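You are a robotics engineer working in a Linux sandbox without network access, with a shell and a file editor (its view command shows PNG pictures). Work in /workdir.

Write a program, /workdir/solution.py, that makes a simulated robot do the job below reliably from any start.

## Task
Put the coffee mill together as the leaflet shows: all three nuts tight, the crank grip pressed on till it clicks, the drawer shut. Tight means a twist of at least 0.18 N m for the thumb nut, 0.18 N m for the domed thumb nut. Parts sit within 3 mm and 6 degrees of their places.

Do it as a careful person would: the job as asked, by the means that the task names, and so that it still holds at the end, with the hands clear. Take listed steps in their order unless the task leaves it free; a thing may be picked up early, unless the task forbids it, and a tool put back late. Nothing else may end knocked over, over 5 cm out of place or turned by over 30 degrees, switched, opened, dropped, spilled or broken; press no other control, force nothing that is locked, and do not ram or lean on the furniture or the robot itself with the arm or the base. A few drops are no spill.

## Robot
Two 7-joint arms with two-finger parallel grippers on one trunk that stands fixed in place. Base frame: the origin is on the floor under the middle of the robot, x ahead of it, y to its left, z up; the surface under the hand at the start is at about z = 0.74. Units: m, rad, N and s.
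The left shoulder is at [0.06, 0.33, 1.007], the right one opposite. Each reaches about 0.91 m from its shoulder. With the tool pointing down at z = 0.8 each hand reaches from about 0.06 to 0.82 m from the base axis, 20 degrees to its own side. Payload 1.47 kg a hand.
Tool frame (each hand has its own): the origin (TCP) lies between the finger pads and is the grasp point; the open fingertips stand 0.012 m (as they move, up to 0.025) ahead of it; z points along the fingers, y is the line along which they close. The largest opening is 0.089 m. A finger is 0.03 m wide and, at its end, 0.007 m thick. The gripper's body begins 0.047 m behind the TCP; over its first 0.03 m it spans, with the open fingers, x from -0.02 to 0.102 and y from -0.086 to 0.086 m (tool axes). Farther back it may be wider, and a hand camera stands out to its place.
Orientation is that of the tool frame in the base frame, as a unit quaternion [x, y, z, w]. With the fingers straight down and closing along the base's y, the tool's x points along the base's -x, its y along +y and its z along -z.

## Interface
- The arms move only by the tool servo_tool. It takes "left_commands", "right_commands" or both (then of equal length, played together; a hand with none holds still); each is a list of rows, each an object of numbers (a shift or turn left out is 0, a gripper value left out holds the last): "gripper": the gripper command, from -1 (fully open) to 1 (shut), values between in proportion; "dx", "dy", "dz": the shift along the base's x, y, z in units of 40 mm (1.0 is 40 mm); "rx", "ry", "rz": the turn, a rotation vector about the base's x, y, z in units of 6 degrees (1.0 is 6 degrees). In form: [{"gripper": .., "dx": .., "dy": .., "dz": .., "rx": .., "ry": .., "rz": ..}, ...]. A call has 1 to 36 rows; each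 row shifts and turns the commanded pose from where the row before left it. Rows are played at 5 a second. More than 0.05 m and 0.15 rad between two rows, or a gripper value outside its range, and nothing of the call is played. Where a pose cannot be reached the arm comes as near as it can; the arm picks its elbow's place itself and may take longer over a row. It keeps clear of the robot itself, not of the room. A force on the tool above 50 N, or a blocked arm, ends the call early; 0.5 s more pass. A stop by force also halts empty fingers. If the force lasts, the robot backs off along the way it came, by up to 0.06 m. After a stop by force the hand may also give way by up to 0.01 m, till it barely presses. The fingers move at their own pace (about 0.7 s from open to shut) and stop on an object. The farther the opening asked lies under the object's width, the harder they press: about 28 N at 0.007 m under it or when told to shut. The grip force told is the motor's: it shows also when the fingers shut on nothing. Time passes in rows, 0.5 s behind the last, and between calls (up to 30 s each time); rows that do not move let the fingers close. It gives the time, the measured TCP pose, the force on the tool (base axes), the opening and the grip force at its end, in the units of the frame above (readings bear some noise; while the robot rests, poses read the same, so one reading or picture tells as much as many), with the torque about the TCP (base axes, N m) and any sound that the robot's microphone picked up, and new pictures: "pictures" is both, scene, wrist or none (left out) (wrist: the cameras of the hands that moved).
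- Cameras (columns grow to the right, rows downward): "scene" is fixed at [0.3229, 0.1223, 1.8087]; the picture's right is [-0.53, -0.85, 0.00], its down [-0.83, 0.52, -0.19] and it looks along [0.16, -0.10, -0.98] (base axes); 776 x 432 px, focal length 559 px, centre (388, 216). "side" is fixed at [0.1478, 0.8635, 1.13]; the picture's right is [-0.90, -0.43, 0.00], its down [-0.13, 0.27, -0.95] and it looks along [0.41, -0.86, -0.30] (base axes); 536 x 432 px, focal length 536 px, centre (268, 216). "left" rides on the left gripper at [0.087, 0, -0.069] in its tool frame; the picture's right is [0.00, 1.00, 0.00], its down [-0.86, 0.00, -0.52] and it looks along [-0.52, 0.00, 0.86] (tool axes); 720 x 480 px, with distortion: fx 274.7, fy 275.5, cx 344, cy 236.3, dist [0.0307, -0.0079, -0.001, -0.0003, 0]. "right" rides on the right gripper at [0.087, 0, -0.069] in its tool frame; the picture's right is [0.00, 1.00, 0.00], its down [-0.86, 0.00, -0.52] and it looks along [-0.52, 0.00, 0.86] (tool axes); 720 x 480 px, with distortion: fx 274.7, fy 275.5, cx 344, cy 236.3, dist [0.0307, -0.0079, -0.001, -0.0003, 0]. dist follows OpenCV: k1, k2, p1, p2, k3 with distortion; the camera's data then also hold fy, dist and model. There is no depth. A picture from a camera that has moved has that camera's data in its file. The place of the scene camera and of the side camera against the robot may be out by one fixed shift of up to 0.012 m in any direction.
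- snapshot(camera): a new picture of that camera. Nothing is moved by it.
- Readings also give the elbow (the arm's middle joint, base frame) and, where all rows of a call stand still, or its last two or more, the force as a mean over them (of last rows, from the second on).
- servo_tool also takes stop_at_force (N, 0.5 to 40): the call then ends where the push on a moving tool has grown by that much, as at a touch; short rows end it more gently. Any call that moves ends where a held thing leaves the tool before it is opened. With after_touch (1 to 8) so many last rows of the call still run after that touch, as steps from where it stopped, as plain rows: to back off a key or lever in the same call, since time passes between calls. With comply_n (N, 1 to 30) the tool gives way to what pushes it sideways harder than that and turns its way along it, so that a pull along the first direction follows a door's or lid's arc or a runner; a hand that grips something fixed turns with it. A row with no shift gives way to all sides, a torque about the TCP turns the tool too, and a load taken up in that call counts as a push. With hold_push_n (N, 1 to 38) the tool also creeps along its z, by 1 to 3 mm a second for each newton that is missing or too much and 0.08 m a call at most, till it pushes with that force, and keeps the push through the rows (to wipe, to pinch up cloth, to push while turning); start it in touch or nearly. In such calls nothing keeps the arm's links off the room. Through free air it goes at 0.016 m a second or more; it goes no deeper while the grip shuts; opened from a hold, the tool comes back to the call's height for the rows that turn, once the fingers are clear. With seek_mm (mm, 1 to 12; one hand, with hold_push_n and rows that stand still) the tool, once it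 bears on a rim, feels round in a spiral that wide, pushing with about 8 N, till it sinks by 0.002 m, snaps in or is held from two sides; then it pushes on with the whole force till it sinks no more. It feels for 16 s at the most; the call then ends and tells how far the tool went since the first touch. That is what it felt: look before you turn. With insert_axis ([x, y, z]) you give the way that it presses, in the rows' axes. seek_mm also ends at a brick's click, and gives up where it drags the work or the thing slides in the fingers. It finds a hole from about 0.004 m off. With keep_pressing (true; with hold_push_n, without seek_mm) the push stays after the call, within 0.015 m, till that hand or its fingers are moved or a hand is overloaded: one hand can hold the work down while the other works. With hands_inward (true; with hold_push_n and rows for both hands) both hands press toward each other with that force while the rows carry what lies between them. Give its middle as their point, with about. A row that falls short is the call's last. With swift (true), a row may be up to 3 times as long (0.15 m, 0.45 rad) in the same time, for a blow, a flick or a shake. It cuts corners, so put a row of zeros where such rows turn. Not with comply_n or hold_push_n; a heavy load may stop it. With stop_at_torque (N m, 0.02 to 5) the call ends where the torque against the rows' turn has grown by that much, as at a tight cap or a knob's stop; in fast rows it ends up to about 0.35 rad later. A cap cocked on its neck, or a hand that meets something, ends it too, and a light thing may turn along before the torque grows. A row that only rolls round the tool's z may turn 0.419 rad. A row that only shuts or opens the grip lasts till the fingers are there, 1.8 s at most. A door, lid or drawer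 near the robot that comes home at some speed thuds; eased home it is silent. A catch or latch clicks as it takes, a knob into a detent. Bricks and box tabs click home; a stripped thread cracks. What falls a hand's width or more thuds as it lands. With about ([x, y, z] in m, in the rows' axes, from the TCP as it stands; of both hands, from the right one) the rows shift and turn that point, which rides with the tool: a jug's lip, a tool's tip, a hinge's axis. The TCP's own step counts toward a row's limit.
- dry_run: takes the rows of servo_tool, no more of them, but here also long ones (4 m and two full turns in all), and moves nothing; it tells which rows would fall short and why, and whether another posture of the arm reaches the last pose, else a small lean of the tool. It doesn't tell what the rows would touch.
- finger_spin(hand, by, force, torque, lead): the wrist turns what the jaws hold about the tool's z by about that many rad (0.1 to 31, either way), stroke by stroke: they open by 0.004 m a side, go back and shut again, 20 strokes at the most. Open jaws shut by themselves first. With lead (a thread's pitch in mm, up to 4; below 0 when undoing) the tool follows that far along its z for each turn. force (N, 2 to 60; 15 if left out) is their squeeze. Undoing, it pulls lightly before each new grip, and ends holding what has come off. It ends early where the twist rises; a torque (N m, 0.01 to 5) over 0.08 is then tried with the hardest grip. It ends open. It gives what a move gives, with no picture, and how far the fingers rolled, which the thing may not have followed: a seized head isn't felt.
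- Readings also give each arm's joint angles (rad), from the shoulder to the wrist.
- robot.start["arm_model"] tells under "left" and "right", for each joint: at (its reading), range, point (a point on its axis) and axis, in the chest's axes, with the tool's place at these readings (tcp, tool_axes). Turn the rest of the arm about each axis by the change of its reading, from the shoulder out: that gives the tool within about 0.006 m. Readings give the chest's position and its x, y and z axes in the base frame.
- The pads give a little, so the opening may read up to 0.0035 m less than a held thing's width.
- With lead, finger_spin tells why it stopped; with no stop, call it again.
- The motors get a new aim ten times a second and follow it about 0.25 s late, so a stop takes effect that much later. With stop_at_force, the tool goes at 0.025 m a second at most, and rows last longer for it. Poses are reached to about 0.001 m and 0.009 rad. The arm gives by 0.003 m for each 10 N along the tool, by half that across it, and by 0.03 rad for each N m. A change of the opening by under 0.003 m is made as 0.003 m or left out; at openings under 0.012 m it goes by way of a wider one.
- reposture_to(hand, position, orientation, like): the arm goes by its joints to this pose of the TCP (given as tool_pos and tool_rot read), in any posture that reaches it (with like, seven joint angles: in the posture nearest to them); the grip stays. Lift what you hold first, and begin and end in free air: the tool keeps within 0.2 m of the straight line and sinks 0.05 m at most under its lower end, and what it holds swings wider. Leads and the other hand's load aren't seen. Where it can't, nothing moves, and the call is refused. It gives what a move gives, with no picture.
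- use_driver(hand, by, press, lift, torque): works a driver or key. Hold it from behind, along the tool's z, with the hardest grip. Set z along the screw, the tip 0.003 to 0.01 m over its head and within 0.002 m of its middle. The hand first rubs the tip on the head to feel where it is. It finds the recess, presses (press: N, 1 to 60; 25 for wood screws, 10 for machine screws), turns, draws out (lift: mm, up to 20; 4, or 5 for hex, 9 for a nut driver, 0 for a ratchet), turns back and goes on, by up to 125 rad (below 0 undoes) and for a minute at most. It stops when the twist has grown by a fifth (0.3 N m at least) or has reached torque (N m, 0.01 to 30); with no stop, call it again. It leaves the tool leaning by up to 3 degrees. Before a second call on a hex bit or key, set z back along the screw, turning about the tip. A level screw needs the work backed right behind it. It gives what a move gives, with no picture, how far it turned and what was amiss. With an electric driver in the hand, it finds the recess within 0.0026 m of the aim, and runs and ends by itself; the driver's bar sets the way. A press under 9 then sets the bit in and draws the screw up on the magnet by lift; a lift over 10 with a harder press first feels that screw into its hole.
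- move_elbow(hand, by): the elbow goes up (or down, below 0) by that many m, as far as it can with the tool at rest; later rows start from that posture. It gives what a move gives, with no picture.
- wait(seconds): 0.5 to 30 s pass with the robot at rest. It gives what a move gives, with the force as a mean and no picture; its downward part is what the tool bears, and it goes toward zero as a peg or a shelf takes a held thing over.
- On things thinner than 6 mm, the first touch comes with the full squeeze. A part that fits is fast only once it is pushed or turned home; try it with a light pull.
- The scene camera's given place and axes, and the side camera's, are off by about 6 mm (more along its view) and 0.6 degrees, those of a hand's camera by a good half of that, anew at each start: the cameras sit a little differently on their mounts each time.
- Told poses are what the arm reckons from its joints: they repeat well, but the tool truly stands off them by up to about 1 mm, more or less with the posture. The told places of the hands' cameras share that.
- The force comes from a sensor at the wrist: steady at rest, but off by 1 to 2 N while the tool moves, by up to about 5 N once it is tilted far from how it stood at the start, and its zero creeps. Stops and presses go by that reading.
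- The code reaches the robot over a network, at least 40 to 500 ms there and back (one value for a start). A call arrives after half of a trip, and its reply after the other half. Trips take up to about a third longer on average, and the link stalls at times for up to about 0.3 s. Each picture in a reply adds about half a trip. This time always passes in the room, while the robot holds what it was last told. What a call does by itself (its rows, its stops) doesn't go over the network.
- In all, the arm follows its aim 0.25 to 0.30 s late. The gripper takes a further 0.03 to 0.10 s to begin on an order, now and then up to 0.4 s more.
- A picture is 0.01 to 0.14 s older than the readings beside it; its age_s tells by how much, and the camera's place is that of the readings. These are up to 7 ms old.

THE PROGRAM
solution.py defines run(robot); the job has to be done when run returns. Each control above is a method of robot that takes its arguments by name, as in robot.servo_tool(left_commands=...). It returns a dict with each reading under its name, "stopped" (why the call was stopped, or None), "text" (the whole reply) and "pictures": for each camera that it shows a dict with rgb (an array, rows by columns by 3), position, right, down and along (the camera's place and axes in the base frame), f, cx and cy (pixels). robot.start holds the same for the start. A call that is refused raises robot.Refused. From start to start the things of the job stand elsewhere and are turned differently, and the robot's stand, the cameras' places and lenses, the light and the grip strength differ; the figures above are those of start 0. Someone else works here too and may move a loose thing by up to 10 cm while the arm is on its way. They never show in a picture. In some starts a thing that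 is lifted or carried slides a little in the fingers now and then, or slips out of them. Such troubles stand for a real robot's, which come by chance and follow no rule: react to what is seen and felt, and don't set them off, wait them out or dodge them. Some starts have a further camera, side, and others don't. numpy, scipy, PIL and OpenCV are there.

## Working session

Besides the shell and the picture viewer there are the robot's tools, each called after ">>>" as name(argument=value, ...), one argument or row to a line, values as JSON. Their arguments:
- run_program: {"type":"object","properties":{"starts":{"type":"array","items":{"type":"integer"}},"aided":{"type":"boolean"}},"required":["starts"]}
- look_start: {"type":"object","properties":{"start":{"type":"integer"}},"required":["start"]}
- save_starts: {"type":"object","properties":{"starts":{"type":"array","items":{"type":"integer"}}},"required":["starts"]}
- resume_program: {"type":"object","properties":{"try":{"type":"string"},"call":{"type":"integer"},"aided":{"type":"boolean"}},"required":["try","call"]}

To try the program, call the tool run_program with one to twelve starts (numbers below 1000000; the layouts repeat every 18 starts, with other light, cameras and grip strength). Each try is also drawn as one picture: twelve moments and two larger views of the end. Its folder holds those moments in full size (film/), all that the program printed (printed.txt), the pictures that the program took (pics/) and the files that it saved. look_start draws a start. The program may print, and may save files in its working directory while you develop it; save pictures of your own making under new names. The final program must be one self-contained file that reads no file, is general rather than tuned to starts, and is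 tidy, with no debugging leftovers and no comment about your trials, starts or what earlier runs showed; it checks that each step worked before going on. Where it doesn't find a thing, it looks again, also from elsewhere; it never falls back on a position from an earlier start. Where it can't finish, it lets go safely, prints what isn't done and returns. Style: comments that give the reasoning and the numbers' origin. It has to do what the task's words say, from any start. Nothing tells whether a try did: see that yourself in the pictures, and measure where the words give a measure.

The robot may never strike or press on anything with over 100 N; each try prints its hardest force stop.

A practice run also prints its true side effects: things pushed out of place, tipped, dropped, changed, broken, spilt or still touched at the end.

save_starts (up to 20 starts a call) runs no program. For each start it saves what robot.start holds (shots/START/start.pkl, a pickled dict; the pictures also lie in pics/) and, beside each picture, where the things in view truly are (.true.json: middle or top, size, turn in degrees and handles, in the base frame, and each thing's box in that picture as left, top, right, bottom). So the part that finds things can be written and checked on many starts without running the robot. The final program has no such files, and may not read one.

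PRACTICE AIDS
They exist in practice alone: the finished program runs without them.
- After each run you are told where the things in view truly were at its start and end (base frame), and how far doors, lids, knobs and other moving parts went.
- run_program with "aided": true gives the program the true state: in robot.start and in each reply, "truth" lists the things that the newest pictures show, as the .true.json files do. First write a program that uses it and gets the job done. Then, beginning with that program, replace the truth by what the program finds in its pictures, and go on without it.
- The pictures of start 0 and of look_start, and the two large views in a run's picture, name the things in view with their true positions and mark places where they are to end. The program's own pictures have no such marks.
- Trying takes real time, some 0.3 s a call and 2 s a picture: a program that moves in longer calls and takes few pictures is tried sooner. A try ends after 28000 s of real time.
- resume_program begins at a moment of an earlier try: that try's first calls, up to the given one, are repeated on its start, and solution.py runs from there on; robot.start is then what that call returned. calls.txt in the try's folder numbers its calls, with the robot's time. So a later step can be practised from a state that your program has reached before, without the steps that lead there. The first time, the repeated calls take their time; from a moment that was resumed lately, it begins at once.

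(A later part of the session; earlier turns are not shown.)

```bash
cd /workdir; cat src/f_plan.py src/g_bench.py
```

```text
# ---------------------------------------------------------------- planning
# Every part is taken and placed from straight above, so a map of heights tells what the hand would hit.

class Relief:
    """The heights of the things on the table, each widened by several margins."""

    CELL, CORNER, SIZE = 1.5 * MM, np.array([0.05, -0.75]), np.array([740, 1070])
    MARGINS = np.array([1.5, 3, 4.5, 6, 9, 21, 60]) * MM
    NEAR, WIDE, ARM = 4, 5, 6       # the margins for hovering, for travelling and for the forearm

    def __init__(self, clouds):
        heights = np.full(self.SIZE, TABLE, np.float32)
        for points in clouds:
            np.maximum.at(heights, self.index(points), points[:, 2].astype(np.float32))
        self.layers = np.dstack([
            cv2.dilate(heights, cv2.getStructuringElement(cv2.MORPH_ELLIPSE if size < 20 else cv2.MORPH_RECT, (size, size)))
            for size in 2 * np.rint(self.MARGINS / self.CELL).astype(int) + 1])

    def index(self, points):
        cells = ((points[..., :2] - self.CORNER) / self.CELL + 0.5).astype(int).clip(0, self.SIZE - 1)
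        return cells[..., 0], cells[..., 1]

    def heights(self, points, layer=0):
        return self.layers[(*self.index(points), layer)]

    def gap(self, points, layer):
        """How far the lowest of each set of points is above a layer."""
        return (points[..., 2] - self.heights(points, layer)).min(-1)

    def clearance(self, points):
        """How far each set of points keeps from everything; heights are known twice as well as places."""
        gaps = (points[..., 2:] - self.layers[self.index(points)]).min(-2)
        return np.minimum(self.MARGINS, 2 * gaps).max(-1)


def spread_over(corners, pitch):
    """Points on the faces of a block with those eight corners."""
    block = np.reshape(corners, (2, 2, 2, 3))
    counts = [int(norm(np.diff(block, axis=axis)).max() / pitch) + 2 for axis in range(3)]
    shares = grid(*(np.linspace(0, 1, count) for count in counts)).reshape(-1, 3)
    shares = shares[((shares == 0) | (shares == 1)).any(1)]
    return np.einsum("ni,nj,nk,ijkc->nc", *(np.c_[1 - share, share] for share in shares.T), block)


@functools.cache
def hand_points(opening, width):
    """The hand's surface in the tool frame, at an opening, with the tips as far ahead as at the width."""
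    ahead = (finger_reach(width) - finger_reach(opening)) * Z
    pieces = finger_corners(opening)
    tips = [spread_over(piece[:8] + ahead, 5 * MM) for piece in pieces[:2]]
    links = [spread_over(corners, 8 * MM) for piece in pieces for corners in (piece[:8], piece[4:])]
    palm, camera = (spread_over(grid(*spans), 9 * MM) for spans in (
        ((-0.02, 0.02), (-0.055, 0.055), (-0.047, -0.08)), ((0.066, 0.106), (-0.024, 0.024), (-0.056, -0.11))))
    angles, backs = grid(np.arange(0, 360, 15) * DEG, np.arange(0.08, 0.19, 0.015)).reshape(-1, 2).T
    flange = np.c_[0.046 * np.cos(angles), 0.046 * np.sin(angles), -backs]
    points = np.vstack([*tips, *links, palm, camera, flange])
    return points[np.argsort(-points[:, 2])].astype(np.float32)


def placed(poses, points):
    """The points carried by each of many poses."""
    return points @ np.swapaxes(poses[..., :3, :3], -1, -2) + poses[..., None, :3, 3]


def forearm_gap(arm, tools, relief):
    """How far the wrist and the forearm, 0.055 m in radius, stay above the things."""
    stand = Posture(arm.shoulder, tools)
    spine = [stand.wrist - back * stand.forearm for back in (0, 0.06, 0.12, 0.18)]
    return relief.gap(np.stack([*spine, tools[..., :3, 3] - 0.22 * tools[..., :3, 2]], -2), relief.ARM) - 0.055


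def strain(arm, tools, spare=0.0):
    """How awkward each tool pose is for the arm: about 1 if easy, endless if out of its range."""
    stand = Posture(arm.shoulder, tools)
    slack = np.minimum(stand.slack, Posture(arm.shoulder, raised(tools, 0.08)).slack)
    twist, tilt = np.maximum(np.abs(stand.twist), np.abs(stand.spin)) + spare, np.arccos(-tools[..., 2, 2].clip(-1, 1))
    cost = (0.02 / slack.clip(1e-4)) ** 2 + (twist / (150 * DEG)) ** 8 + (tilt / (40 * DEG)) ** 2 \
        + (stand.roll / (60 * DEG)) ** 2
    # Bent by over 120 degrees the camera comes near the forearm; joint 6 ends at -95 degrees.
    able = (slack > 0.008) & (twist < 162 * DEG) & (tilt < 85 * DEG) & (np.abs(stand.bend - 20 * DEG) < 100 * DEG)
    return np.where(able, cost, np.inf)


def crowding(clearance):
    """The cost of a tight spot. Places are good to about a millimetre."""
    return np.where(clearance > 2 * MM, (6 * MM / clearance.clip(MM)) ** 2, np.inf)


def hand_clearance(arm, tools, relief, opening, width):
    """The clearance of the hand at each tool pose. The tips come first, as they rule most poses out."""
    points = hand_points(opening, width)
    clearance = np.where(forearm_gap(arm, tools, relief) > 5 * MM, relief.clearance(placed(tools, points[:60])), 0)
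    hopeful = np.flatnonzero(clearance > 2 * MM)
    for some in np.array_split(hopeful, len(hopeful) // 100 + 1):
        clearance[some] = relief.clearance(placed(tools[some].astype(np.float32), points))
    return clearance


# Where the pads take each kind: its width there and places of (x, y, z, headings of the closing line).
# The body is held between its bore and a side, the drawer by a wall; lengths in mm.
ROUND = range(0, 360, 30)
HOLDS = {
    "spindle": (9.2, [(0, 0, 55, [0]), (0, 0, 75, [0])]), "ring": (49.6, [(0, 0, 17, [0])]),
    "nut": (25, [(0, 0, 10, [0])]), "bush": (17.6, [(0, 0, 6, [0])]), "washer": (38, [(0, 0, 4.5, [0])]),
    "dome": (24.8, [(0, 0, 10, [0])]), "grip": (30, [(0, 0, 21, [0])]),
    "hopper": (21.6, [(0, 0, 43, [0, 180])]), "crank": (21.6, [(0, 0, 11, ROUND)]),
    "body": (47, [place for off in (-44.7, 44.7) for place in ((off, 0, 82, [90, 270]), (0, off, 82, [0, 180]))]),
    "drawer": (3.2, [(side * 41.6, y, 32, [90, 270]) for side in (-1, 1) for y in (-25, 10)] + [(0, 64.9, 32, [0, 180])]),
}
PLAY = (3.5 * MM, 7 * MM)       # how far each finger may stand off the part before and after it is held


class Grasps:
    """Ways to hold a part: tool poses in its frame, their costs, and how far the open hand keeps from it."""

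    def __init__(self, part, only=None):
        width, places = HOLDS[part.kind]
        self.width = width * MM
        self.openings = np.array([round(max(self.width + 2 * play, 0.013), 4) for play in PLAY])
        # The part lies so far in from the fingertips and so far off the pads' middle.
        ways = [(x, y, z, around, tilt, depth, off) for x, y, z, arounds in places for around in arounds
                for tilt in (range(-165, 181, 15) if part.shape.turned else range(-45, 46, 15))
                for depth in (2.5, 4.5, 7, 10, 14) for off in ((0,) if tilt % 180 == 0 else (-8, 0, 8))]
        self.frames = np.array([shift(x * MM, y * MM, z * MM) @ pointing(around * DEG, tilt * DEG)
                                @ shift(off * MM, 0, depth * MM - finger_reach(self.width))
                                for x, y, z, around, tilt, depth, off in ways] if only is None else [only])
        tilt, depth, off = np.array(ways)[:, 4:].T
        self.costs = (np.minimum(np.abs(tilt), 90) / 45) ** 2 + (4 / depth) ** 2 + (off / 10) ** 2
        self.own = np.array([part.shape.distance(placed(self.frames, hand_points(opening, self.width))).min(-1)
                             for opening in self.openings])
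        if only is not None:
            self.costs, self.own = np.zeros(1), self.own.clip(3 * MM)


def alike(part, pose):
    """The poses that the part can't be told from; a round part starts with its y level."""
    if part.shape.turned:
        pose = pose @ turn(Z, math.atan2(pose[2, 1], pose[2, 0]))
        poses = [pose @ around for around in headings(15)]
        return poses + [pose @ part.shape.flip for pose in poses if part.kind in ("bush", "washer")]
    return [pose, pose @ turn(Z, 180 * DEG)] if part.kind == "hopper" else [pose]


class Holds:
    """For each arm and each grasp, the best way to have a part at one of some poses, and its cost."""

    def __init__(self, arms, grasps, poses, relief, spare=0.0):
        self.poses, self.openings = poses, grasps.openings
        tools = np.array(poses) @ grasps.frames[:, None]
        self.table = np.full((len(arms), *tools.shape[:2], len(PLAY)), np.inf)
        # A closing line that is far from level would put one finger under the part.
        sound = (np.abs(tools[..., 2, 1]) < 0.45) & (tools[..., 2, 2] < 0) & (grasps.own.max(0) > 2 * MM)[:, None]
        for arm, costs in zip(arms, self.table):
            strains = np.full(sound.shape, np.inf)
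            strains[sound] = strain(arm, tools[sound], spare)
            chosen = np.nonzero(strains < np.inf)
            for k, opening in enumerate(grasps.openings):
                clearance = hand_clearance(arm, tools[chosen], relief, opening, grasps.width)
                costs[(*chosen, k)] = strains[chosen] + crowding(clearance) + 0.3 * crowding(grasps.own[k, chosen[0]])
        self.costs = self.table.min((2, 3))

    def way(self, choice):
        """The part's pose and the hand's opening for a choice of (arm, grasp)."""
        pose, opening = cheapest(self.table[choice])
        return self.poses[pose], self.openings[opening]


def cheapest(costs):
    return np.unravel_index(costs.argmin(), costs.shape)


# ---------------------------------------------------------------- looking and moving over the table

OPEN = 0.089
# The first look round, for the left hand: the place aimed at, the tool's turn from facing away from the
# shoulder, and its tilt. The right hand's is its mirror image about y = 0.12, the middle of the work.
SURVEY = [(0.66, 0.44, 28, -5), (0.52, 0.40, 95, 10), (0.68, 0.34, 170, 28), (0.44, 0.26, 200, 18),
          (0.56, 0.22, 275, 5), (0.70, 0.24, 332, -22)]
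# In the order of the search: a thing that is found hides its place from those that may be taken for it.
FIXTURES = ("leaflet", "big board", "small board")
PARTS = ("hopper", "drawer", "ring", "washer", "nut", "nut", "crank", "spindle", "grip", "dome", "bush")


def aimed(target, around, tilt, distance):
    """The tool pose that shows the target 6 degrees above the picture's middle, clear of the fingers."""
    tool = pointing(around, tilt)
    return shift(target) @ tool @ shift(-carry(CAMERA @ turn(X, 6 * DEG), distance * Z))


def within(place, radius):
    return norm(MAP[..., :2] - place[:2]) < radius


class Bench:
    """The robot at the table: what it knows of the things there, and how it gets about among them."""

    def __init__(self, robot):
        self.left, self.right = self.arms = [Arm(robot, name) for name in HANDS]
        self.shapes = make_shapes()
        self.mill, self.things, self.views = None, [], []
        self.bare = self.top = None
        self.setbacks, self.chance = 0, np.random.default_rng(0)

    def whim(self, shape):
        """Noise for costs, so that what has gone wrong is not done again in just the same way."""
        return self.chance.uniform(0, 2 * self.setbacks, shape)

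    def others(self, *these):
        return [part for thing in self.things if thing not in these for part in thing.parts if part not in these]

    def relief(self, *without):
        return Relief(carry(part.pose, part.shape.surface) + part.shape.cell / 2 * Z
                      for part in self.others(*without, self.left.part, self.right.part))

    def route(self, arm, start, goal, relief, load=None):
        """Up, across and down to above the goal, as low as keeps 20 mm from all that is known.

        The load is a held part's surface in the tool frame. An empty hand crosses 70 mm above the
        table at least, which clears any part that has been moved into its way.
        """
        across = np.array([start, *arm.path(start, goal, 40 * MM if load is None else 25 * MM, unwind=True)])
        points = hand_points(OPEN, 0) if load is None else np.vstack([hand_points(0.05, 0), load])
        gaps = np.minimum(relief.gap(placed(across, points), relief.WIDE), forearm_gap(arm, across, relief) + 15 * MM)
        lowest = across[:, 2, 3] + 20 * MM - gaps
        end = raised(goal, max(lowest[-1] - goal[2, 3], 0))
        height = max(lowest.max(), TABLE + 0.095 if load is None else 0)
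        across[:, 2, 3] = np.linspace(max(start[2, 3], height), max(goal[2, 3], height), len(across))
        return arm.path(start, across[0], 25 * MM), list(across[1:]), arm.path(across[-1], end, 25 * MM)

    def travel(self, arm, goal, width=None, alone=True):
        """Takes the tool to the goal, or as near above it as is safe without feeling the way."""
        if alone:
            self.park(self.right if arm is self.left else self.left)
        load = arm.part and carry(inverse(arm.grasp), arm.part.shape.skin)
        rise, across, sink = self.route(arm, arm.tool, goal, self.relief(), load)
        # The arm cuts corners, so it comes to rest after the rise.
        if rise[-1][2, 3] > arm.tool[2, 3] + MM:
            arm.play(rise)
        arm.play(across + [across[-1]] + sink, width)

    def park(self, arm):
        if norm(arm.tool[:3, 3] - arm.home[:3, 3]) > 0.02:
            self.travel(arm, arm.home, None if arm.part else OPEN, alone=False)
            if not arm.part:
                arm.unwind()

    def overview(self):
        """Takes pictures of the whole work from all round; a later round aims at slightly other places."""
        scatter, self.views = 0.04 if self.views else 0, []
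        for arm, (x, y, around, tilt) in itertools.product(self.arms, SURVEY):
            if not arm.part:
                target = np.array([x, 0.12 + arm.side * (y - 0.12) + self.chance.uniform(-scatter, scatter), TABLE])
                around = math.atan2(*(target - arm.shoulder)[1::-1]) + arm.side * around * DEG
                # From 0.33 m up the hand passes over all but the leaflet, which is further back.
                self.travel(arm, aimed(target, around, tilt * DEG, 0.33 / math.cos((25 - tilt) * DEG)), OPEN)
                self.views.append(arm.look())

    def look_round(self, thing, count=3, sides=(), without=None):
        """Close pictures of a thing from different sides, or from the given ones, by the hand that does it best."""
        target, relief = thing.middle, self.relief()
        ways = grid(np.arange(0, 360, 15), (-28, -14, 0, 14), (1, 1.2, 1.45, 1.8)).reshape(-1, 3)
        tools = np.array([aimed(target, around * DEG, tilt * DEG, far * (0.15 + thing.shape.radius))
                          for around, tilt, far in ways])
        rays = target + ((tools @ CAMERA)[:, None, :3, 3] - target) * np.linspace(0.08, 0.8, 30)[:, None]
        hidden = self.relief(thing, without).gap(rays, 1) < 0
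        blocked = relief.gap(placed(tools, hand_points(OPEN, 0)[::3]), relief.WIDE) < 20 * MM
        offers = []
        for arm in self.arms:
            # A slanting view tells more of how a thing lies.
            costs = strain(arm, tools) + 4 * ways[:, 2] + ways[:, 1] / 20 + 8 * hidden + self.whim(len(ways))
            costs[blocked | (forearm_gap(arm, tools, relief) < 10 * MM) | bool(arm.part)] = np.inf
            chosen, total = [], 0 if norm(arm.tool[:3, 3] - arm.home[:3, 3]) > 0.02 else 1
            for side in sides or [None] * count:
                # The camera stands opposite the tool's heading.
                wish = 0 if side is None else (wrap(ways[:, 0] + 180 - side / DEG, 360) / 15) ** 2 + ways[:, 1] / 4
                chosen.append((costs + wish).argmin())
                total += (costs + wish).min()
                costs = costs + 8 * np.exp(-(wrap(ways[:, 0] - ways[chosen[-1], 0], 360) / 60) ** 2)
            offers.append((total, arm, tools[chosen]))
        total, arm, tools = min(offers, key=lambda offer: offer[0])
        if total == np.inf:
            raise Trouble(f"no hand can get a look at the {thing.kind}")
        views, spin = [], Posture(arm.shoulder, arm.tool).spin
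        for tool in tools[np.argsort(Posture(arm.shoulder, tools).spin * -np.sign(spin))]:
            self.travel(arm, tool, OPEN)
            views.append(arm.look())
        return views

    def survey(self):
        """Finds everything on the table. The mill's body also shows how each camera sits on its hand."""
        eyes = [arm.eye for arm in self.arms]
        self.overview()
        for eye in eyes:
            eye.wood = wood_colour([view for view in self.views if view.eye is eye])
        self.bare, self.top = table_maps(self.views)
        _, body = seek(Thing("body", self.shapes["body"], np.eye(4)), self.views, [], self.top)[0]
        body.move(shift(body.pose[:2, 3], TABLE) @ turn(Z, heading(body.pose)))
        fit([body], self.views, (), (6, 3, 1.5, 1), LEVEL, eyes)
        if match(body, self.views, ()) < LIKELY:
            raise Trouble("the mill's body doesn't show")
        self.mill, self.things, doubtful = body, [body], []
        for kind in PARTS[:1] + FIXTURES + PARTS[1:]:
            score, thing = seek(Thing(kind, self.shapes[kind], body.pose), self.views, self.others(), self.top)[0]
            if kind in PARTS or score > FAINT:
                self.things.append(thing)
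            if kind in PARTS and score < 0.35:
                doubtful.append(thing)
        for thing in doubtful:
            self.locate(thing)

    def locate(self, thing):
        """Makes sure from close by how a loose part lies.

        If it isn't there, the search goes on round that place, then in the pictures of the whole
        table, then in new ones.
        """
        leads, tried, wide_searches = [(1, thing.at(thing.pose))], [], 0
        while len(tried) < 12 and (leads or wide_searches < 3):
            if leads:
                thing.move(leads.pop(0)[1].pose)
                tried.append(thing.middle)
                try:
                    views = self.look_round(thing)
                except Trouble:     # a place that no hand can look at is of no use
                    continue
                score, found = search(thing, footing(thing), views, self.others(thing), 24, twins(thing))
                if score > LIKELY:
                    return thing.move(found.pose)
                leads += seek(thing, views, self.others(thing), self.top & within(thing.middle, 0.15))
            else:
                if wide_searches:
                    self.overview()
                wide_searches += 1
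                leads = seek(thing, self.views, self.others(thing), self.top)
            # A place gets a second look only if the match there is good.
            leads = best_first((score, lead) for score, lead in leads if score > FAINT and sum(
                norm(lead.middle - place) < 15 * MM for place in tried) < 1 + (score > LIKELY))[:3]
        raise Trouble(f"the {thing.kind} can't be found")

    def locate_mill(self, views):
        """Fits the mill to the views; if it has been pushed away, finds it again."""
        mill = self.mill
        for attempt in range(3):
            guess, others = mill.at(mill.pose), self.others(mill)
            fit([guess], views, others, (3, 1.5, 0.8), LEVEL)
            score = match(guess, views, others)
            if score < LIKELY:
                score, guess = trace(mill, views, others)
            if score > FAINT:
                mill.move(guess.pose)
            if score > LIKELY:
                return views
            if attempt:
                self.overview()
            views = self.views if attempt else self.look_round(mill)
        raise Trouble("the mill can't be found")

    def orient_mill(self):
        """Finds on which of two sides the body has its slot; from above it looks the same both ways round."""
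        body = self.mill
        views = self.locate_mill(self.look_round(body, sides=[heading(body.pose) + side * DEG for side in (90, -90)]))
        body.move(max((body.pose, body.pose @ turn(Z, 180 * DEG)),
                      key=lambda pose: openness(body.at(pose), views, self.others(body))))
```

```bash
cd /workdir; cat src/h_handle.py src/b_shapes.py
```

```text
# ---------------------------------------------------------------- taking parts up and setting them down

EASY, HARD = 14, 25     # costs of a way to move a part: not worth a detour, and worth clearing a neighbour for


def resting_poses(part, spot):
    """How a part may be set down on a level spot: standing, or on its side to be taken anew."""
    lying = [around @ turn(Y, (101 if part.kind == "spindle" else 90) * DEG) for around in headings(45)]
    standing = [] if part.kind == "spindle" else [np.eye(4)] if part.shape.turned else headings(45)
    for posture in standing + (lying if part.kind in ("spindle", "nut", "dome", "grip", "bush") else []):
        middle, lowest = carry(posture, part.shape.middle), carry(posture, part.shape.skin)[:, 2].min()
        yield shift(spot - (middle[0], middle[1], lowest)) @ posture


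class Handler(Bench):
    """Moves parts about. It takes whichever hand and grasp suit both ends of the way."""

    def loose(self, kind=None):
        return [thing for thing in self.things if thing.kind in PARTS and kind in (None, thing.kind)]

    def spots(self, part):
        """A few level places with room round them, on the table or a board, handy for both arms."""
        heights, radius = self.relief(part).heights(MAP), part.shape.radius
        size = 2 * int((radius + 6 * MM) / MAP_CELL) + 1
        highest = ndimage.maximum_filter(np.where(self.bare | (heights > TABLE + MM), heights, np.inf), size)
        room, rim = (ndimage.distance_transform_edt(mask) * MAP_CELL - radius
                     for mask in (heights < TABLE + 11 * MM, self.top))
        costs = (0.05 / room.clip(MM)) ** 2 + (0.05 / rim.clip(MM)) ** 4 \
            + (0.15 / norm(MAP - self.mill.middle)) ** 4 + ((MAP[..., 0] - 0.5) / 0.15) ** 4 \
            + sum((norm(MAP[..., :2] - arm.shoulder[:2]) / 0.63) ** 8 for arm in self.arms)
        costs[(highest - ndimage.minimum_filter(heights, size) > 1.5 * MM) | (highest > TABLE + 11 * MM)] = np.inf
        for _ in range(3):
            if costs.min() < np.inf:
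                spot = np.r_[MAP[cheapest(costs)][:2], highest[cheapest(costs)]]
                yield costs.min(), spot
                costs[within(spot, 0.08)] = np.inf

    def choose(self, part, grasps, here, there):
        """The cheapest arm and grasp for taking the part from here to there that the robot can really follow."""
        costs = here.costs + there.costs + grasps.costs + self.whim(here.costs.shape)
        relief = self.relief(part)
        for _ in range(12):
            choice = cheapest(costs)
            if costs[choice] == np.inf:
                break
            arm, frame = self.arms[choice[0]], grasps.frames[choice[1]]
            first, second = here.way(choice)[0] @ frame, there.way(choice)[0] @ frame
            self.park(self.arms[1 - choice[0]])
            poses = sum(self.route(arm, arm.tool, first, relief), []) + [first] * 3 \
                + sum(self.route(arm, first, second, relief, carry(inverse(frame), part.shape.skin)), []) + [second]
            if arm.reaches(poses):
                return choice
            costs[choice[0], norm(grasps.frames[:, :3, 2] - frame[:3, 2]) < 0.01] += 5
            costs[choice] = np.inf
        raise Trouble(f"no hand can move the {part.kind}")

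    def pick(self, part, grasps, here, choice):
        """Takes the part up, after a last look that it is still there. Gives the arm that holds it."""
        arm, frame = self.arms[choice[0]], grasps.frames[choice[1]]
        pose, opening = here.way(choice)
        part.move(pose)
        self.travel(arm, pose @ frame, opening)
        view, guess = arm.look(), part.at(pose)
        fit([guess], [view], self.others(part), (2.5, 1.2), doubt((1.5, 1.5, 0.5), (0.3, 0.3, 1)))
        if match(guess, [view], self.others(part)) < FAINT:
            raise Trouble(f"the {part.kind} is no longer where it was")
        goal = guess.pose @ frame
        arm.settle(raised(goal, arm.tool[2, 3] - goal[2, 3]))
        if arm.feel(goal, step=5 * MM) and arm.tool[2, 3] > goal[2, 3] + 4 * MM:
            raise Trouble(f"something is in the way of the fingers at the {part.kind}")
        arm.settle(raised(goal, max(arm.tool[2, 3] - goal[2, 3], 0)))
        arm.grip(0)
        if not arm.holds(part.kind):
            raise Trouble(f"the fingers missed the {part.kind}")
        # Across the pads the part is now centred; along them it stays where it was.
        arm.hold(part, frame @ shift(carry(inverse(goal), arm.tool[:3, 3]) * (1, 0, 1)))
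        arm.rise(16 * MM)
        if not arm.holds(part.kind):
            raise Trouble(f"the {part.kind} has slipped out")
        return arm

    def put(self, arm, pose, opening):
        """Sets the held part down, by touch."""
        part = arm.part
        self.travel(arm, pose @ arm.grasp)
        arm.hold(part, fit_held(part, arm.grasp, [arm.look()])[1])
        goal = pose @ arm.grasp
        arm.settle(raised(goal, arm.tool[2, 3] - goal[2, 3]))
        arm.feel(raised(goal, -8 * MM), step=3 * MM)
        if arm.tool[2, 3] > goal[2, 3] + 8 * MM:
            raise Trouble(f"something is in the way of the {part.kind}")
        arm.let_go(opening)
        part.move(pose)
        arm.rise(30 * MM)

    def stopover(self, part, grasps, here, there=None):
        """The best place to set the part down on its way from here to there: the cost, and the holds for it."""
        offers, relief = [(np.inf, None)], self.relief(part)
        for cost, spot in self.spots(part):
            for pose in resting_poses(part, spot):
                stop = Holds(self.arms, grasps, alike(part, pose), relief)
                onward = (stop.costs + there.costs + grasps.costs).min() if there else 0
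                # A part that is upside down takes two stops, the first on its side.
                if lean(pose) < lean(part.pose) - 45 * DEG:
                    onward = min(onward, 3 * HARD)
                offers.append((cost + (here.costs + stop.costs + grasps.costs).min() + onward + 3 * lean(pose), stop))
        return min(offers, key=lambda offer: offer[0])

    def carry_over(self, part, grasps, here, there):
        if there is None:
            raise Trouble(f"there is no place to set the {part.kind} down")
        choice = self.choose(part, grasps, here, there)
        self.put(self.pick(part, grasps, here, choice), *there.way(choice))

    def obstacle(self, part, grasps, here):
        """A neighbour that lies on the part or leaves the fingers no room, if there is one."""
        near = [other for other in self.loose() if other is not part
                and norm(other.middle - part.middle) < part.shape.radius + other.shape.radius + 0.05]
        lifted = part.skin + np.array([4, 8, 16, 30])[:, None, None] * MM * Z
        for other in near:
            if other.middle[2] > part.skin[:, 2].min() + 5 * MM and (other.distance(lifted) < -1.5 * MM).sum() > 20:
                return other
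        if here.costs.min() > HARD:
            for other in sorted(near, key=lambda other: norm(other.middle - part.middle)):
                if Holds(self.arms, grasps, here.poses, self.relief(part, other)).costs.min() < HARD / 2:
                    return other
        return None

    def free(self, part):
        """Finds the part and moves aside what hinders it. Gives its grasps and the holds where it lies."""
        grasps = Grasps(part)
        for _ in range(4):
            self.locate(part)
            here = Holds(self.arms, grasps, alike(part, part.pose), self.relief(part))
            other = self.obstacle(part, grasps, here)
            if not other:
                return grasps, here
            self.locate(other)
            ways = Grasps(other)
            start = Holds(self.arms, ways, alike(other, other.pose), self.relief(other))
            self.carry_over(other, ways, start, self.stopover(other, ways, start)[1])
        raise Trouble(f"the {part.kind} can't be got at")

    def fetch(self, part, goal, spare=0.0):
        """Gets the part into a hand that can have it at the goal, by way of the table if need be.

        Gives that arm, the one of the goal's like poses that it is to go to, and the opening for letting go.
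        """
        for _ in range(5):
            grasps, here = self.free(part)
            there = Holds(self.arms, grasps, alike(part, goal), self.relief(part), spare)
            direct = (here.costs + there.costs + grasps.costs).min()
            detour, stop = self.stopover(part, grasps, here, there) if direct > EASY else (np.inf, None)
            if direct < detour:
                choice = self.choose(part, grasps, here, there)
                return self.pick(part, grasps, here, choice), *there.way(choice)
            self.carry_over(part, grasps, here, stop)
        raise Trouble(f"no hand can bring the {part.kind} to its place")

    def put_aside(self, arm):
        """Sets down what the arm holds, wherever that goes best with the grasp that it has."""
        part, grasps = arm.part, Grasps(arm.part, arm.grasp)
        relief, offers = self.relief(), []
        for cost, spot in self.spots(part):
            for pose in resting_poses(part, spot):
                stop = Holds([arm], grasps, alike(part, pose), relief)
                offers.append((cost + stop.costs.min() + 3 * lean(pose), stop))
        cost, stop = min(offers, key=lambda offer: offer[0], default=(np.inf, None))
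        if cost == np.inf:
            raise Trouble(f"there is no place to set the {part.kind} down")
        self.put(arm, *stop.way((0, 0)))

    def back_off(self):
        """Gets both hands clear after a trouble. A part that is still held stays in its hand."""
        for arm in self.arms:
            if arm.part and not arm.holds(arm.part.kind):
                part, arm.part = arm.part, None
                part.move(raised(part.pose, TABLE - part.skin[:, 2].min()))     # it has fallen
            if not arm.part:
                arm.grip(min(arm.width + 10 * MM, OPEN))
            self.park(arm)

    def persist(self, step, *arguments):
        """Does a step. After a trouble it clears the hands, finds the mill again and starts the step anew."""
        for self.setbacks in range(6):
            try:
                if self.setbacks:
                    self.back_off()
                if self.setbacks and self.mill:
                    self.locate_mill(self.look_round(self.mill))
                for arm in self.arms:
                    if arm.part:
                        self.put_aside(arm)
                return step(*arguments)
            except Trouble as trouble:
                print(f"Trouble: {trouble}")
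        raise Trouble("it went wrong six times")


# ---------------------------------------------------------------- shapes

class Solid:
    """An outline swept round a rectangle, all in mm.

    The outline lists (distance outside the rectangle, height) from the bottom up; core is the
    rectangle's half size. A core of nothing gives a turned part, a distance of 0 a sharp box.
    A solid without material is a hole in the solids before it.
    """

    def __init__(self, material, outline, core=(0, 0), at=(0, 0, 0), about=(0, 0, 0)):
        self.material = material
        self.outline = np.array(outline, float) * MM
        self.core = np.array(core, float) * MM
        self.pose = shift(np.array(at) * MM) @ turn(about, DEG)

    def holds(self, points):
        local = carry(inverse(self.pose), points)
        out = np.abs(local[..., :2]) - self.core
        distance = norm(np.maximum(out, 0)) + np.minimum(out.max(-1), 0)
        return distance < np.interp(local[..., 2], *self.outline.T[::-1], left=-1, right=-1)

    def edges(self, spacing):
        """Rows of (point, tangent, face normal, next face normal).

        Creases have no normals, as they show from every side. The other rows lie on a round
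        flank, and show only where it turns away from the camera.
        """
        rows, nothing = [], np.zeros(3)
        angles = (np.arange(48) + 0.5) * 7.5 * DEG

        def outward(angle):
            return np.array([math.cos(angle), math.sin(angle), 0])

        def rim(angle, distance, height):
            way = outward(angle)
            corner = np.sign(way) * np.r_[self.core + min(distance, 0), 0]
            return corner + max(distance, 0) * way + height * Z

        def line(a, b, normals=(nothing, nothing)):
            count = max(1, round(norm(b - a) / spacing))
            if norm(b - a) > 1e-5:
                rows.extend([a + (b - a) * (k + 0.5) / count, unit(b - a), *normals] for k in range(count))

        for distance, height in self.outline:
            count = 4 * max(2, round(distance * math.pi / 2 / spacing))
            for start in np.arange(count) * 2 * math.pi / count:
                a, middle, b = start + np.array([1e-6, 0.5, 1 - 1e-6]) * 2 * math.pi / count
                line(rim(a - 1e-5, distance, height), rim(a, distance, height))
                if distance > 0:
                    rows.append([rim(middle, distance, height), outward(middle + 90 * DEG), nothing, nothing])
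        for low, high in zip(self.outline, self.outline[1:]):
            wider, rise = high - low
            if max(low[0], high[0]) <= 0:
                for angle in angles[6::12]:
                    line(rim(angle, *low), rim(angle, *high))
            elif rise > 0.3 * MM:
                for angle in angles:
                    normals = [rise * outward(angle + side * 3.75 * DEG) - wider * Z for side in (-1, 1)]
                    line(rim(angle, *low), rim(angle, *high), normals)
        rows = np.array(rows) @ self.pose[:3, :3].T
        rows[:, 0] += self.pose[:3, 3]
        return rows


class Shape:
    """A thing's geometry: its edges, a sample of its coloured surface and a grid of distances."""

    def __init__(self, cell, solids, turned=False):
        self.cell, self.turned = cell * MM, turned
        edges = np.vstack([solid.edges(1.5 * self.cell) for solid in solids])
        self.low, self.high = edges[:, 0].min(0), edges[:, 0].max(0)
        self.middle, self.radius = (self.low + self.high) / 2, norm(self.high - self.low) / 2
        self.origin = self.low - 11.5 * self.cell
        cells = grid(*(np.arange(a, b + 12 * self.cell, self.cell) for a, b in zip(self.origin, self.high)))
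        owner = np.zeros(cells.shape[:3], int)
        for number, solid in enumerate(solids, 1):
            owner[solid.holds(cells)] = number if solid.material else 0
        outside, inside = (ndimage.distance_transform_edt(mask) for mask in (owner == 0, owner > 0))
        self.distances = (np.where(owner, 0.5 - inside, outside - 0.5) * self.cell).astype(np.float32)
        slope = np.stack(np.gradient(ndimage.gaussian_filter(self.distances, 0.8)), -1)

        self.edges = edges[np.abs(self.distance(edges[:, 0])) < 1.3 * self.cell]
        self.edge_out = unit(slope[self.index(self.edges[:, 0])])
        self.surface = cells[inside == 1]
        self.flip = shift(2 * self.middle) @ turn(Y, 180 * DEG)
        skin = np.argwhere(inside == 1)
        skin = tuple(skin[np.random.default_rng(0).permutation(len(skin))[:3000]].T)
        self.skin_out = unit(slope[skin])
        self.skin = cells[skin] + self.skin_out * self.cell / 2
        self.materials = np.array([solids[number - 1].material for number in owner[skin]])

    def index(self, points):
        cells = ((points - self.origin) / self.cell + 0.5).astype(np.int32)
        return tuple(cells[..., axis].clip(0, size - 1) for axis, size in enumerate(self.distances.shape))

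    def distance(self, points):
        """How far the points lie outside the shape; under 0 inside, and no more than the grid's rim."""
        return self.distances[self.index(points)]


def rod(material, radius, bottom, top, x=0, y=0):
    return Solid(material, [(radius, bottom), (radius, top)], at=(x, y, 0))


def box(material, half_x, half_y, bottom, top, x=0, y=0):
    return Solid(material, [(0, bottom), (0, top)], (half_x, half_y), (x, y, 0))


STUD = 52.3         # mm from the mill's axis along x and y, for both studs
THROW = 85          # mm from the crank's hub to its pin


def make_shapes():
    """The parts as measured in close pictures; z is up as they sit in the mill."""
    studs = [(STUD, STUD), (-STUD, -STUD)]
    return {
        "body": Shape(1.5, [
            Solid("walnut", [(4, 0), (4, 11), (2, 13)], (68.5, 68.5)),
            box("walnut", 62.5, 62.5, 13, 62.5), box(None, 45, 56.5, 13, 62.5, y=-6),
            box("walnut", 68.2, 68.2, 62.5, 86), rod(None, 26, 72, 86), rod(None, 21.3, 62.5, 72),
            box("iron", 21.3, 3.2, 64, 72), rod("iron", 11.7, 64, 72), rod(None, 5, 64, 72),
            *(rod("steel", 2.8, 86, 102, *stud) for stud in studs)]),
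        "spindle": Shape(0.8, [
            rod("steel", 4, 0, 8), Solid("steel", [(16, 8), (16, 11.5), (8, 28)]),
            rod("steel", 4.6, 28, 91), rod("steel", 4.4, 91, 107.5), rod("steel", 3, 107.5, 119.5)], True),
        "ring": Shape(0.8, [rod("ceramic", 24.8, 0, 24), rod(None, 20.3, 0, 24)], True),
        "hopper": Shape(1.2, [
            Solid("red", [(7.2, 0), (7.2, 4.7)], (57, 57)), *(rod(None, 3.5, 0, 4.7, *stud) for stud in studs),
            Solid("red", [(29.3, 4.7), (29.6, 15), (36.3, 25), (40.6, 48)]),
            Solid(None, [(24.5, 0), (26, 14), (33.3, 24), (38.6, 48)]),
            box("iron", 38, 3.8, 42, 46.5), rod("iron", 10.8, 38, 48), rod(None, 5.4, 38, 48)]),
        "nut": Shape(0.6, [rod("brass", 7.4, 0, 4.3), rod("brass", 12.5, 4.3, 15.7), rod(None, 3.3, 0, 15.7)], True),
        "bush": Shape(0.6, [rod("white", 8.8, 0, 11.7), rod(None, 5.5, 0, 11.7)], True),
        "washer": Shape(0.6, [rod("black", 19, 0, 7.8), rod(None, 5.5, 0, 7.8)], True),
        "crank": Shape(0.7, [
            rod("steel", 10.8, 0, 17.3), box("steel", 33, 5.6, 0.5, 4.7, x=43), rod("steel", 9.6, 0.5, 4.7, x=THROW),
            rod("steel", 3.3, 4.7, 19, x=THROW), rod(None, 4.4, 0, 17.3)]),
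        "dome": Shape(0.6, [
            rod("steel", 7.3, 0, 4.3), Solid("steel", [(12.4, 4.3), (12.4, 16), (8, 21.5)]),
            rod(None, 3.3, 0, 12)], True),
        "grip": Shape(0.7, [
            Solid("beech", [(9.7, 0), (9.7, 9), (15, 17), (15, 25.8), (8.7, 33.7)]), rod(None, 3.4, 0, 15)], True),
        "drawer": Shape(1.2, [
            box("beech", 43.2, 54.7, 0, 39.2, y=11.7), box(None, 40, 53.2, 2.5, 39.2, y=10.2),
            box("walnut", 50.8, 2.8, 0.5, 46, y=-45.8),
            Solid("brass", [(4.5, 0), (4.5, 8), (9, 11), (9, 18)], at=(0, -49, 24), about=(90, 0, 0))]),
        "big board": Shape(2, [
            Solid("grey", [(12, 0), (12, 8)], (83, 158)), rod("grey", 16, 8, 17, -55, 122),
            rod(None, 4.5, 8, 17, -55, 122), *(box("grey", 18, 3, 8, 15, -60, y) for y in (-124, -44))]),
        "small board": Shape(2, [Solid("grey", [(12, 0), (12, 8)], (83, 88))]),
        "leaflet": Shape(5, [
            Solid("paper", [(0, -5), (0, 0)], (210, 148.5), (0, 67, 132.5), (63, 0, 0))]),
    }
```

```bash
cd /workdir; cat src/c_see.py
```

```text
# ---------------------------------------------------------------- pictures

def finger_reach(width):
    """How far the fingertips stand ahead of the TCP: they swing on 55 mm links as they close."""
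    return 0.0246 - (0.055 - math.sqrt(0.055 ** 2 - (width / 2 - 0.009) ** 2))


def finger_corners(width):
    """Corners of the convex pieces of both fingers, pad and links, in the tool frame."""
    tip, inner = finger_reach(width), width / 2
    sections = [[(0.015, 0, 0.007, 0), (0.015, 0, 0.009, -0.02), (0.015, 0, 0.012, -0.039)],
                [(0.016, 0.002, 0.014, -0.034), (0.019, 0, 0.034, -0.052), (0.019, 0, 0.04, -0.075)]]
    return [np.array([(sx * x, side * (inner + y), tip + z) for x, *ys, z in piece for y in ys for sx in (-1, 1)])
            for piece in sections for side in (-1, 1)]


def sample(image, pixels):
    """Values of the image at pixel positions (..., 2), interpolated."""
    flat = pixels.reshape(-1, 2).astype(np.float32)
    padded = np.resize(flat, (len(flat) // 1000 + 1, 1000, 2))
    values = cv2.remap(image, padded, None, cv2.INTER_LINEAR, borderMode=cv2.BORDER_REPLICATE)
    return values.reshape(-1, *image.shape[2:])[:len(flat)].reshape(pixels.shape[:-1] + image.shape[2:])


def doubled(ways):
    """Unit vectors at twice their angle, which makes opposite ways alike."""
    return np.stack([ways[..., 0] ** 2 - ways[..., 1] ** 2, 2 * ways[..., 0] * ways[..., 1]], -1)


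class Eye:
    """What is learnt of a hand's camera: how it sits off its told place, and how it tints."""

    def __init__(self):
        self.mount = np.eye(4)
        self.wood = np.ones(3, np.float32)


# The hand cameras in the tool frame, from the task: right, down, along and place.
CAMERA = shift(0.0868, 0, -0.069) @ turn(Y, -31.14 * DEG) @ turn(Z, 90 * DEG)


# Each material's usual colour and its spread, against the table's wood under the same light:
# the logarithms of brightness, of red over green and of green over blue.
COLOURS = {
    "wood": ((0.1, 0, 0), (0.7, 0.11, 0.13)), "beech": ((-0.3, 0.07, 0.07), (0.9, 0.12, 0.16)),
    "walnut": ((-1.9, 0.18, -0.1), (0.6, 0.2, 0.3)), "red": ((-1.7, 1.45, -0.43), (0.9, 0.4, 0.3)),
    "brass": ((-1.0, 0.07, 1.25), (1.0, 0.25, 0.45)), "steel": ((-0.1, -0.4, -0.66), (0.9, 0.2, 0.24)),
    "iron": ((-2.3, -0.3, -0.62), (0.9, 0.25, 0.25)), "black": ((-1.7, -0.41, -0.7), (0.55, 0.16, 0.18)),
    "ceramic": ((0.4, -0.38, -0.56), (0.8, 0.11, 0.12)), "white": ((0.6, -0.42, -0.63), (0.8, 0.11, 0.12)),
    "grey": ((0.05, -0.5, -0.78), (0.6, 0.13, 0.13)), "paper": ((0.95, -0.41, -0.63), (0.5, 0.11, 0.11)),
}


class View:
    """One picture of a hand's camera, without distortion and in linear light."""

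    def __init__(self, picture, eye, width):
        self.eye, self.width = eye, width
        self.told = shift(picture["position"])
        self.told[:3, :3] = Rotation.from_matrix(
            np.column_stack([picture[axis] for axis in ("right", "down", "along")])).as_matrix()
        self.focal = np.array([picture["f"], picture.get("fy", picture["f"])])
        self.centre = np.array([picture["cx"], picture["cy"]])
        self.size = np.array(picture["rgb"].shape[1::-1])
        lens = np.array([[self.focal[0], 0, self.centre[0]], [0, self.focal[1], self.centre[1]], [0, 0, 1]])
        source = cv2.initUndistortRectifyMap(lens, np.array(picture.get("dist", np.zeros(5)), float), None, lens,
                                             tuple(self.size.tolist()), cv2.CV_32FC2)[0]
        linear = (picture["rgb"].astype(np.float32) / 255) ** 2.2
        self.light = cv2.GaussianBlur(cv2.remap(linear, source, None, cv2.INTER_CUBIC), (0, 0), 0.6).clip(0)
        self.outside = ((source < 3) | (source > self.size - 4)).any(-1)
        self.outside[-int(0.1 * self.size[1]):] = True      # the palm fills the lowest tenth
        fingers = np.zeros(self.outside.shape, np.uint8)
        for corners in finger_corners(width):
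            seen = carry(inverse(CAMERA @ eye.mount), corners)
            cv2.fillConvexPoly(fingers, cv2.convexHull(self.pixels(seen).astype(np.int32)), 1)
        self.fingers = cv2.dilate(fingers, np.ones((15, 15))) > 0

    @property
    def pose(self):
        return self.told @ self.eye.mount

    def from_tool(self):
        """The same picture in the tool's frame, where a held part stands still."""
        view = copy.copy(self)
        view.told = CAMERA
        return view

    def pixels(self, seen):
        return seen[..., :2] / np.maximum(seen[..., 2:], 0.01) * self.focal + self.centre

    def project(self, points):
        return self.pixels(carry(inverse(self.pose), points))

    def scale(self, points):
        """Pixels for each mm at the points."""
        return self.focal[0] * MM / np.maximum(norm(points - self.pose[:3, 3]), 0.08)

    def motion(self, points):
        """Pixels moved for each metre that the points move: (n, 2, 3)."""
        seen, axes = carry(inverse(self.pose), points), self.pose[:3, :3].T
        return (axes[:2] - (seen[:, :2] / seen[:, 2:])[..., None] * axes[2]) * (self.focal / seen[:, 2:])[..., None]

    def shows(self, points):
        """Which points lie in the picture and aren't behind the gripper."""
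        seen = carry(inverse(self.pose), points)
        column, row = np.moveaxis(np.clip(self.pixels(seen), 0, self.size - 1).astype(int), -1, 0)
        between_pads = np.abs(carry(CAMERA @ self.eye.mount, seen)[..., 1]) < self.width / 2 - 1.5 * MM
        return (seen[..., 2] > 0.04) & ~self.outside[row, column] & (between_pads | ~self.fingers[row, column])

    @functools.lru_cache(14)
    def field(self, blur):
        """Edge directions as doubled angles, so that both polarities add up; length 0 to 1."""
        tone = cv2.log(self.light / self.eye.wood + 0.05)
        gx, gy = (cv2.Sobel(tone, -1, *order, scale=1 / 8) for order in ((1, 0), (0, 1)))
        xx, yy, xy = (cv2.transform(a * b, np.full((1, 3), 1 / 3)) for a, b in ((gx, gx), (gy, gy), (gx, gy)))
        field = np.dstack([xx - yy, 2 * xy]) / (xx + yy + 0.06 ** 2)[..., None]     # 6 % a pixel is half an edge
        field[self.outside] = 0
        return cv2.GaussianBlur(field, (0, 0), blur)

    @functools.lru_cache(8)
    def rings(self, radius):
        """How well the edges round each pixel run in a ring of about that many pixels."""
        span = np.arange(-int(1.6 * radius), int(1.6 * radius) + 1)
        way = grid(span, span)[..., ::-1]
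        ring = np.exp(-0.5 * ((norm(way) / radius - 1.05) / 0.2) ** 2)
        kernel = doubled(unit(way)) * ring[..., None] / ring.sum()
        return sum(cv2.filter2D(self.field(0.7)[..., k], -1, kernel[..., k]) for k in (0, 1))

    @functools.lru_cache(20)
    def likeness(self, material):
        """How much each pixel looks like the material, from 0 to 1."""
        mixes = np.array([[1 / 3, 1 / 3, 1 / 3], [1, -1, 0], [0, 1, -1]])
        usual, spread = np.array(COLOURS[material])
        off = cv2.transform(cv2.log(self.light / self.eye.wood + 0.02), np.c_[mixes, -usual] / spread[:, None])
        return 1 / (1 + cv2.transform(off ** 2, np.full((1, 3), 1 / 6)) ** 2)


class Thing:
    """A part or a piece of the surroundings, with the pose where it was last seen."""

    def __init__(self, kind, shape, pose):
        self.kind, self.shape, self.pose = kind, shape, pose
        self.riders = []        # the parts that are mounted on it

    def move(self, pose):
        for rider in self.riders:
            rider.pose = pose @ inverse(self.pose) @ rider.pose
        self.pose = pose

    def at(self, pose):
        twin = Thing(self.kind, self.shape, self.pose)
        twin.riders = [rider.at(rider.pose) for rider in self.riders]
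        twin.move(pose)
        return twin

    @property
    def parts(self):
        return [self, *self.riders]

    @property
    def middle(self):
        return carry(self.pose, self.shape.middle)

    @property
    def skin(self):
        return carry(self.pose, self.shape.skin)

    def distance(self, points):
        return self.shape.distance(carry(inverse(self.pose), points))


RAY_STEPS = np.cumsum(np.linspace(1.5, 7, 48)) * MM      # fine near the point, 0.2 m in all


def in_sight(view, thing, points, outward, others):
    """Which points of the thing's surface the camera sees."""
    start = points + outward * thing.shape.cell
    ray = unit(view.pose[:3, 3] - start)
    clear = view.shows(points)
    for other in {thing, *others}:
        towards = other.middle - start
        along = (towards * ray).sum(-1)
        near = clear & (norm(towards - along.clip(0, RAY_STEPS[-1])[:, None] * ray) < other.shape.radius)
        if near.any():
            steps = RAY_STEPS[RAY_STEPS < along[near].max() + other.shape.radius]
            passed = start[near, None] + ray[near, None] * steps[:, None]
            clear[near] = (other.distance(passed) > 0).all(-1)
    return clear


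def visible_edges(view, thing, others=(), pitch=2.5):
    """Points on the edges that the camera sees, some pixels apart, and the edges' normals in the picture."""
    point, tangent, first, second = thing.shape.edges.transpose(1, 0, 2)
    ray = carry(inverse(thing.pose), view.pose[:3, 3]) - point
    chosen = np.flatnonzero((first * ray).sum(-1) * (second * ray).sum(-1) <= 0)
    share = 2 * thing.shape.cell * view.focal[0] / norm(ray[chosen]) / pitch
    chosen = chosen[np.arange(len(chosen)) * 0.618034 % 1 < share]      # the golden ratio thins evenly
    axes = thing.pose[:3, :3].T
    points = carry(thing.pose, point[chosen])
    clear = np.flatnonzero(in_sight(view, thing, points, thing.shape.edge_out[chosen] @ axes, others))
    # Edges that fall together in the picture count once.
    clear = clear[np.unique(np.rint(view.project(points[clear]) / pitch) @ (1, 1000), return_index=True)[1]]
    along = unit(np.einsum("nij,nj->ni", view.motion(points[clear]), tangent[chosen[clear]] @ axes))
    return points[clear], along[:, ::-1] * (-1, 1)


def visible_skin(view, thing, others=(), most=200):
    """Points on the faces that the camera sees, and their materials."""
    points = carry(thing.pose, thing.shape.skin[:most])
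    outward = thing.shape.skin_out[:most] @ thing.pose[:3, :3].T
    facing = np.flatnonzero((outward * unit(view.pose[:3, 3] - points)).sum(-1) > 0.3)
    chosen = facing[in_sight(view, thing, points[facing], outward[facing], others)]
    return points[chosen], thing.shape.materials[chosen]


def edges_across(view, points, normals, half):
    """The picture's edges along each point's normal: how many pixels off, and how clear (0 to 1)."""
    steps = np.arange(-half - 1, half + 2)
    strip = view.project(points)[:, None] + steps[:, None] * normals[:, None]
    aside = normals[:, None, ::-1] * (-1, 1)
    left, right = (sample(view.light, strip + side * aside) / view.eye.wood for side in (-1, 1))
    level = ndimage.uniform_filter1d((left + right).mean(-1) / 2, 7, axis=1, mode="nearest") + 0.05
    slope = np.sqrt((np.gradient((left + right) / 2, axis=1) ** 2).mean(-1))
    contrast = (slope ** 2 - (((right - left) / 2) ** 2).mean(-1)).clip(0) / level ** 2
    before, here, after = slope[:, :-2], slope[:, 1:-1], slope[:, 2:]
    peak = (here >= before) & (here > after)
    offsets = steps[1:-1] + peak * (after - before) / (2 * (2 * here - before - after).clip(1e-9))
    return offsets, peak * (contrast / (contrast + 0.06 ** 2))[:, 1:-1]


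def doubt(place, angle):
    """The information of a pose that is known to so many mm and degrees."""
    return np.diag(1 / np.r_[np.ones(3) * place * MM, np.ones(3) * angle * DEG] ** 2)


def fit(things, views, others=(), spreads=(2.5, 1), prior=doubt(5, 10), eyes=()):
    """Moves the things, and the given eyes on their mounts, till the edges lie on those in the views.

    In each round every point is drawn to the picture's edges near it, within a spread (mm) that narrows
    to under a pixel. Each view may be off by half a millimetre, as the arm's told pose is. Gives the
    evidence: how much of the pictures' edges is explained, less a charge for edges that don't show.
    """
    starts, mounts = [thing.pose for thing in things], [eye.mount for eye in eyes]
    count = 6 * (len(things) + len(eyes))
    step = np.zeros(count + 2 * len(views))
    known = block_diag(*[prior] * len(things), *[doubt(5, 0.5)] * len(eyes), np.eye(2 * len(views)) / (0.5 * MM) ** 2)
    for spread in spreads:
        half = int(2 * spread * max(view.scale(thing.middle) for view in views for thing in things)) + 3
        found = []
        for (k, thing), (j, view) in itertools.product(enumerate(things), enumerate(views)):
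            points, normals = map(np.vstack, zip(*(visible_edges(view, part, (*thing.parts, *others))
                                                   for part in thing.parts)))
            if len(points) < 5:
                continue
            push = np.einsum("ni,nij->nj", normals, view.motion(points))
            rows, axes = np.zeros((len(points), len(step))), view.told[:3, :3]
            rows[:, 6 * k:6 * k + 6] = np.hstack([push, np.cross(points - thing.pose[:3, 3], push)])
            rows[:, count + 2 * j:count + 2 * j + 2] = push @ axes[:, :2]
            if view.eye in eyes:
                first = 6 * (len(things) + eyes.index(view.eye))
                rows[:, first:first + 6] = -np.hstack([push @ axes, np.cross(points - view.pose[:3, 3], push) @ axes])
            found.append((rows, *edges_across(view, points, normals, half), spread * view.scale(points)[:, None]))
        if not found:
            return 0
        rows, offsets, clarity, widest = map(np.vstack, zip(*found))
        moved = np.hstack([difference(thing.pose, start) for thing, start in zip(things, starts)]
                          + [difference(eye.mount, mount) for eye, mount in zip(eyes, mounts)] + [0, 0] * len(views))
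        step[:count] = 0
        for width in np.geomspace(np.maximum(widest, 1), 0.8, 14):
            merit = clarity * np.exp(-0.5 * ((offsets - (rows @ step)[:, None]) / width) ** 2)
            # 0.3 stands for "no edge here"; neighbouring points share their errors, so each counts a third.
            shares = merit / (merit.sum(1, keepdims=True) + 0.3) / 3
            step = np.linalg.solve(rows.T @ (rows * shares.sum(1)[:, None]) + known,
                                   rows.T @ (shares * offsets).sum(1) - known @ moved)
        for thing, change in zip(things, step[:count].reshape(-1, 6)):
            thing.move(nudged(thing.pose, change))
        for eye, change in zip(eyes, step[:count].reshape(-1, 6)[len(things):]):
            eye.mount = nudged(eye.mount, change)
    return (merit.max(1) - 0.35).sum()
```

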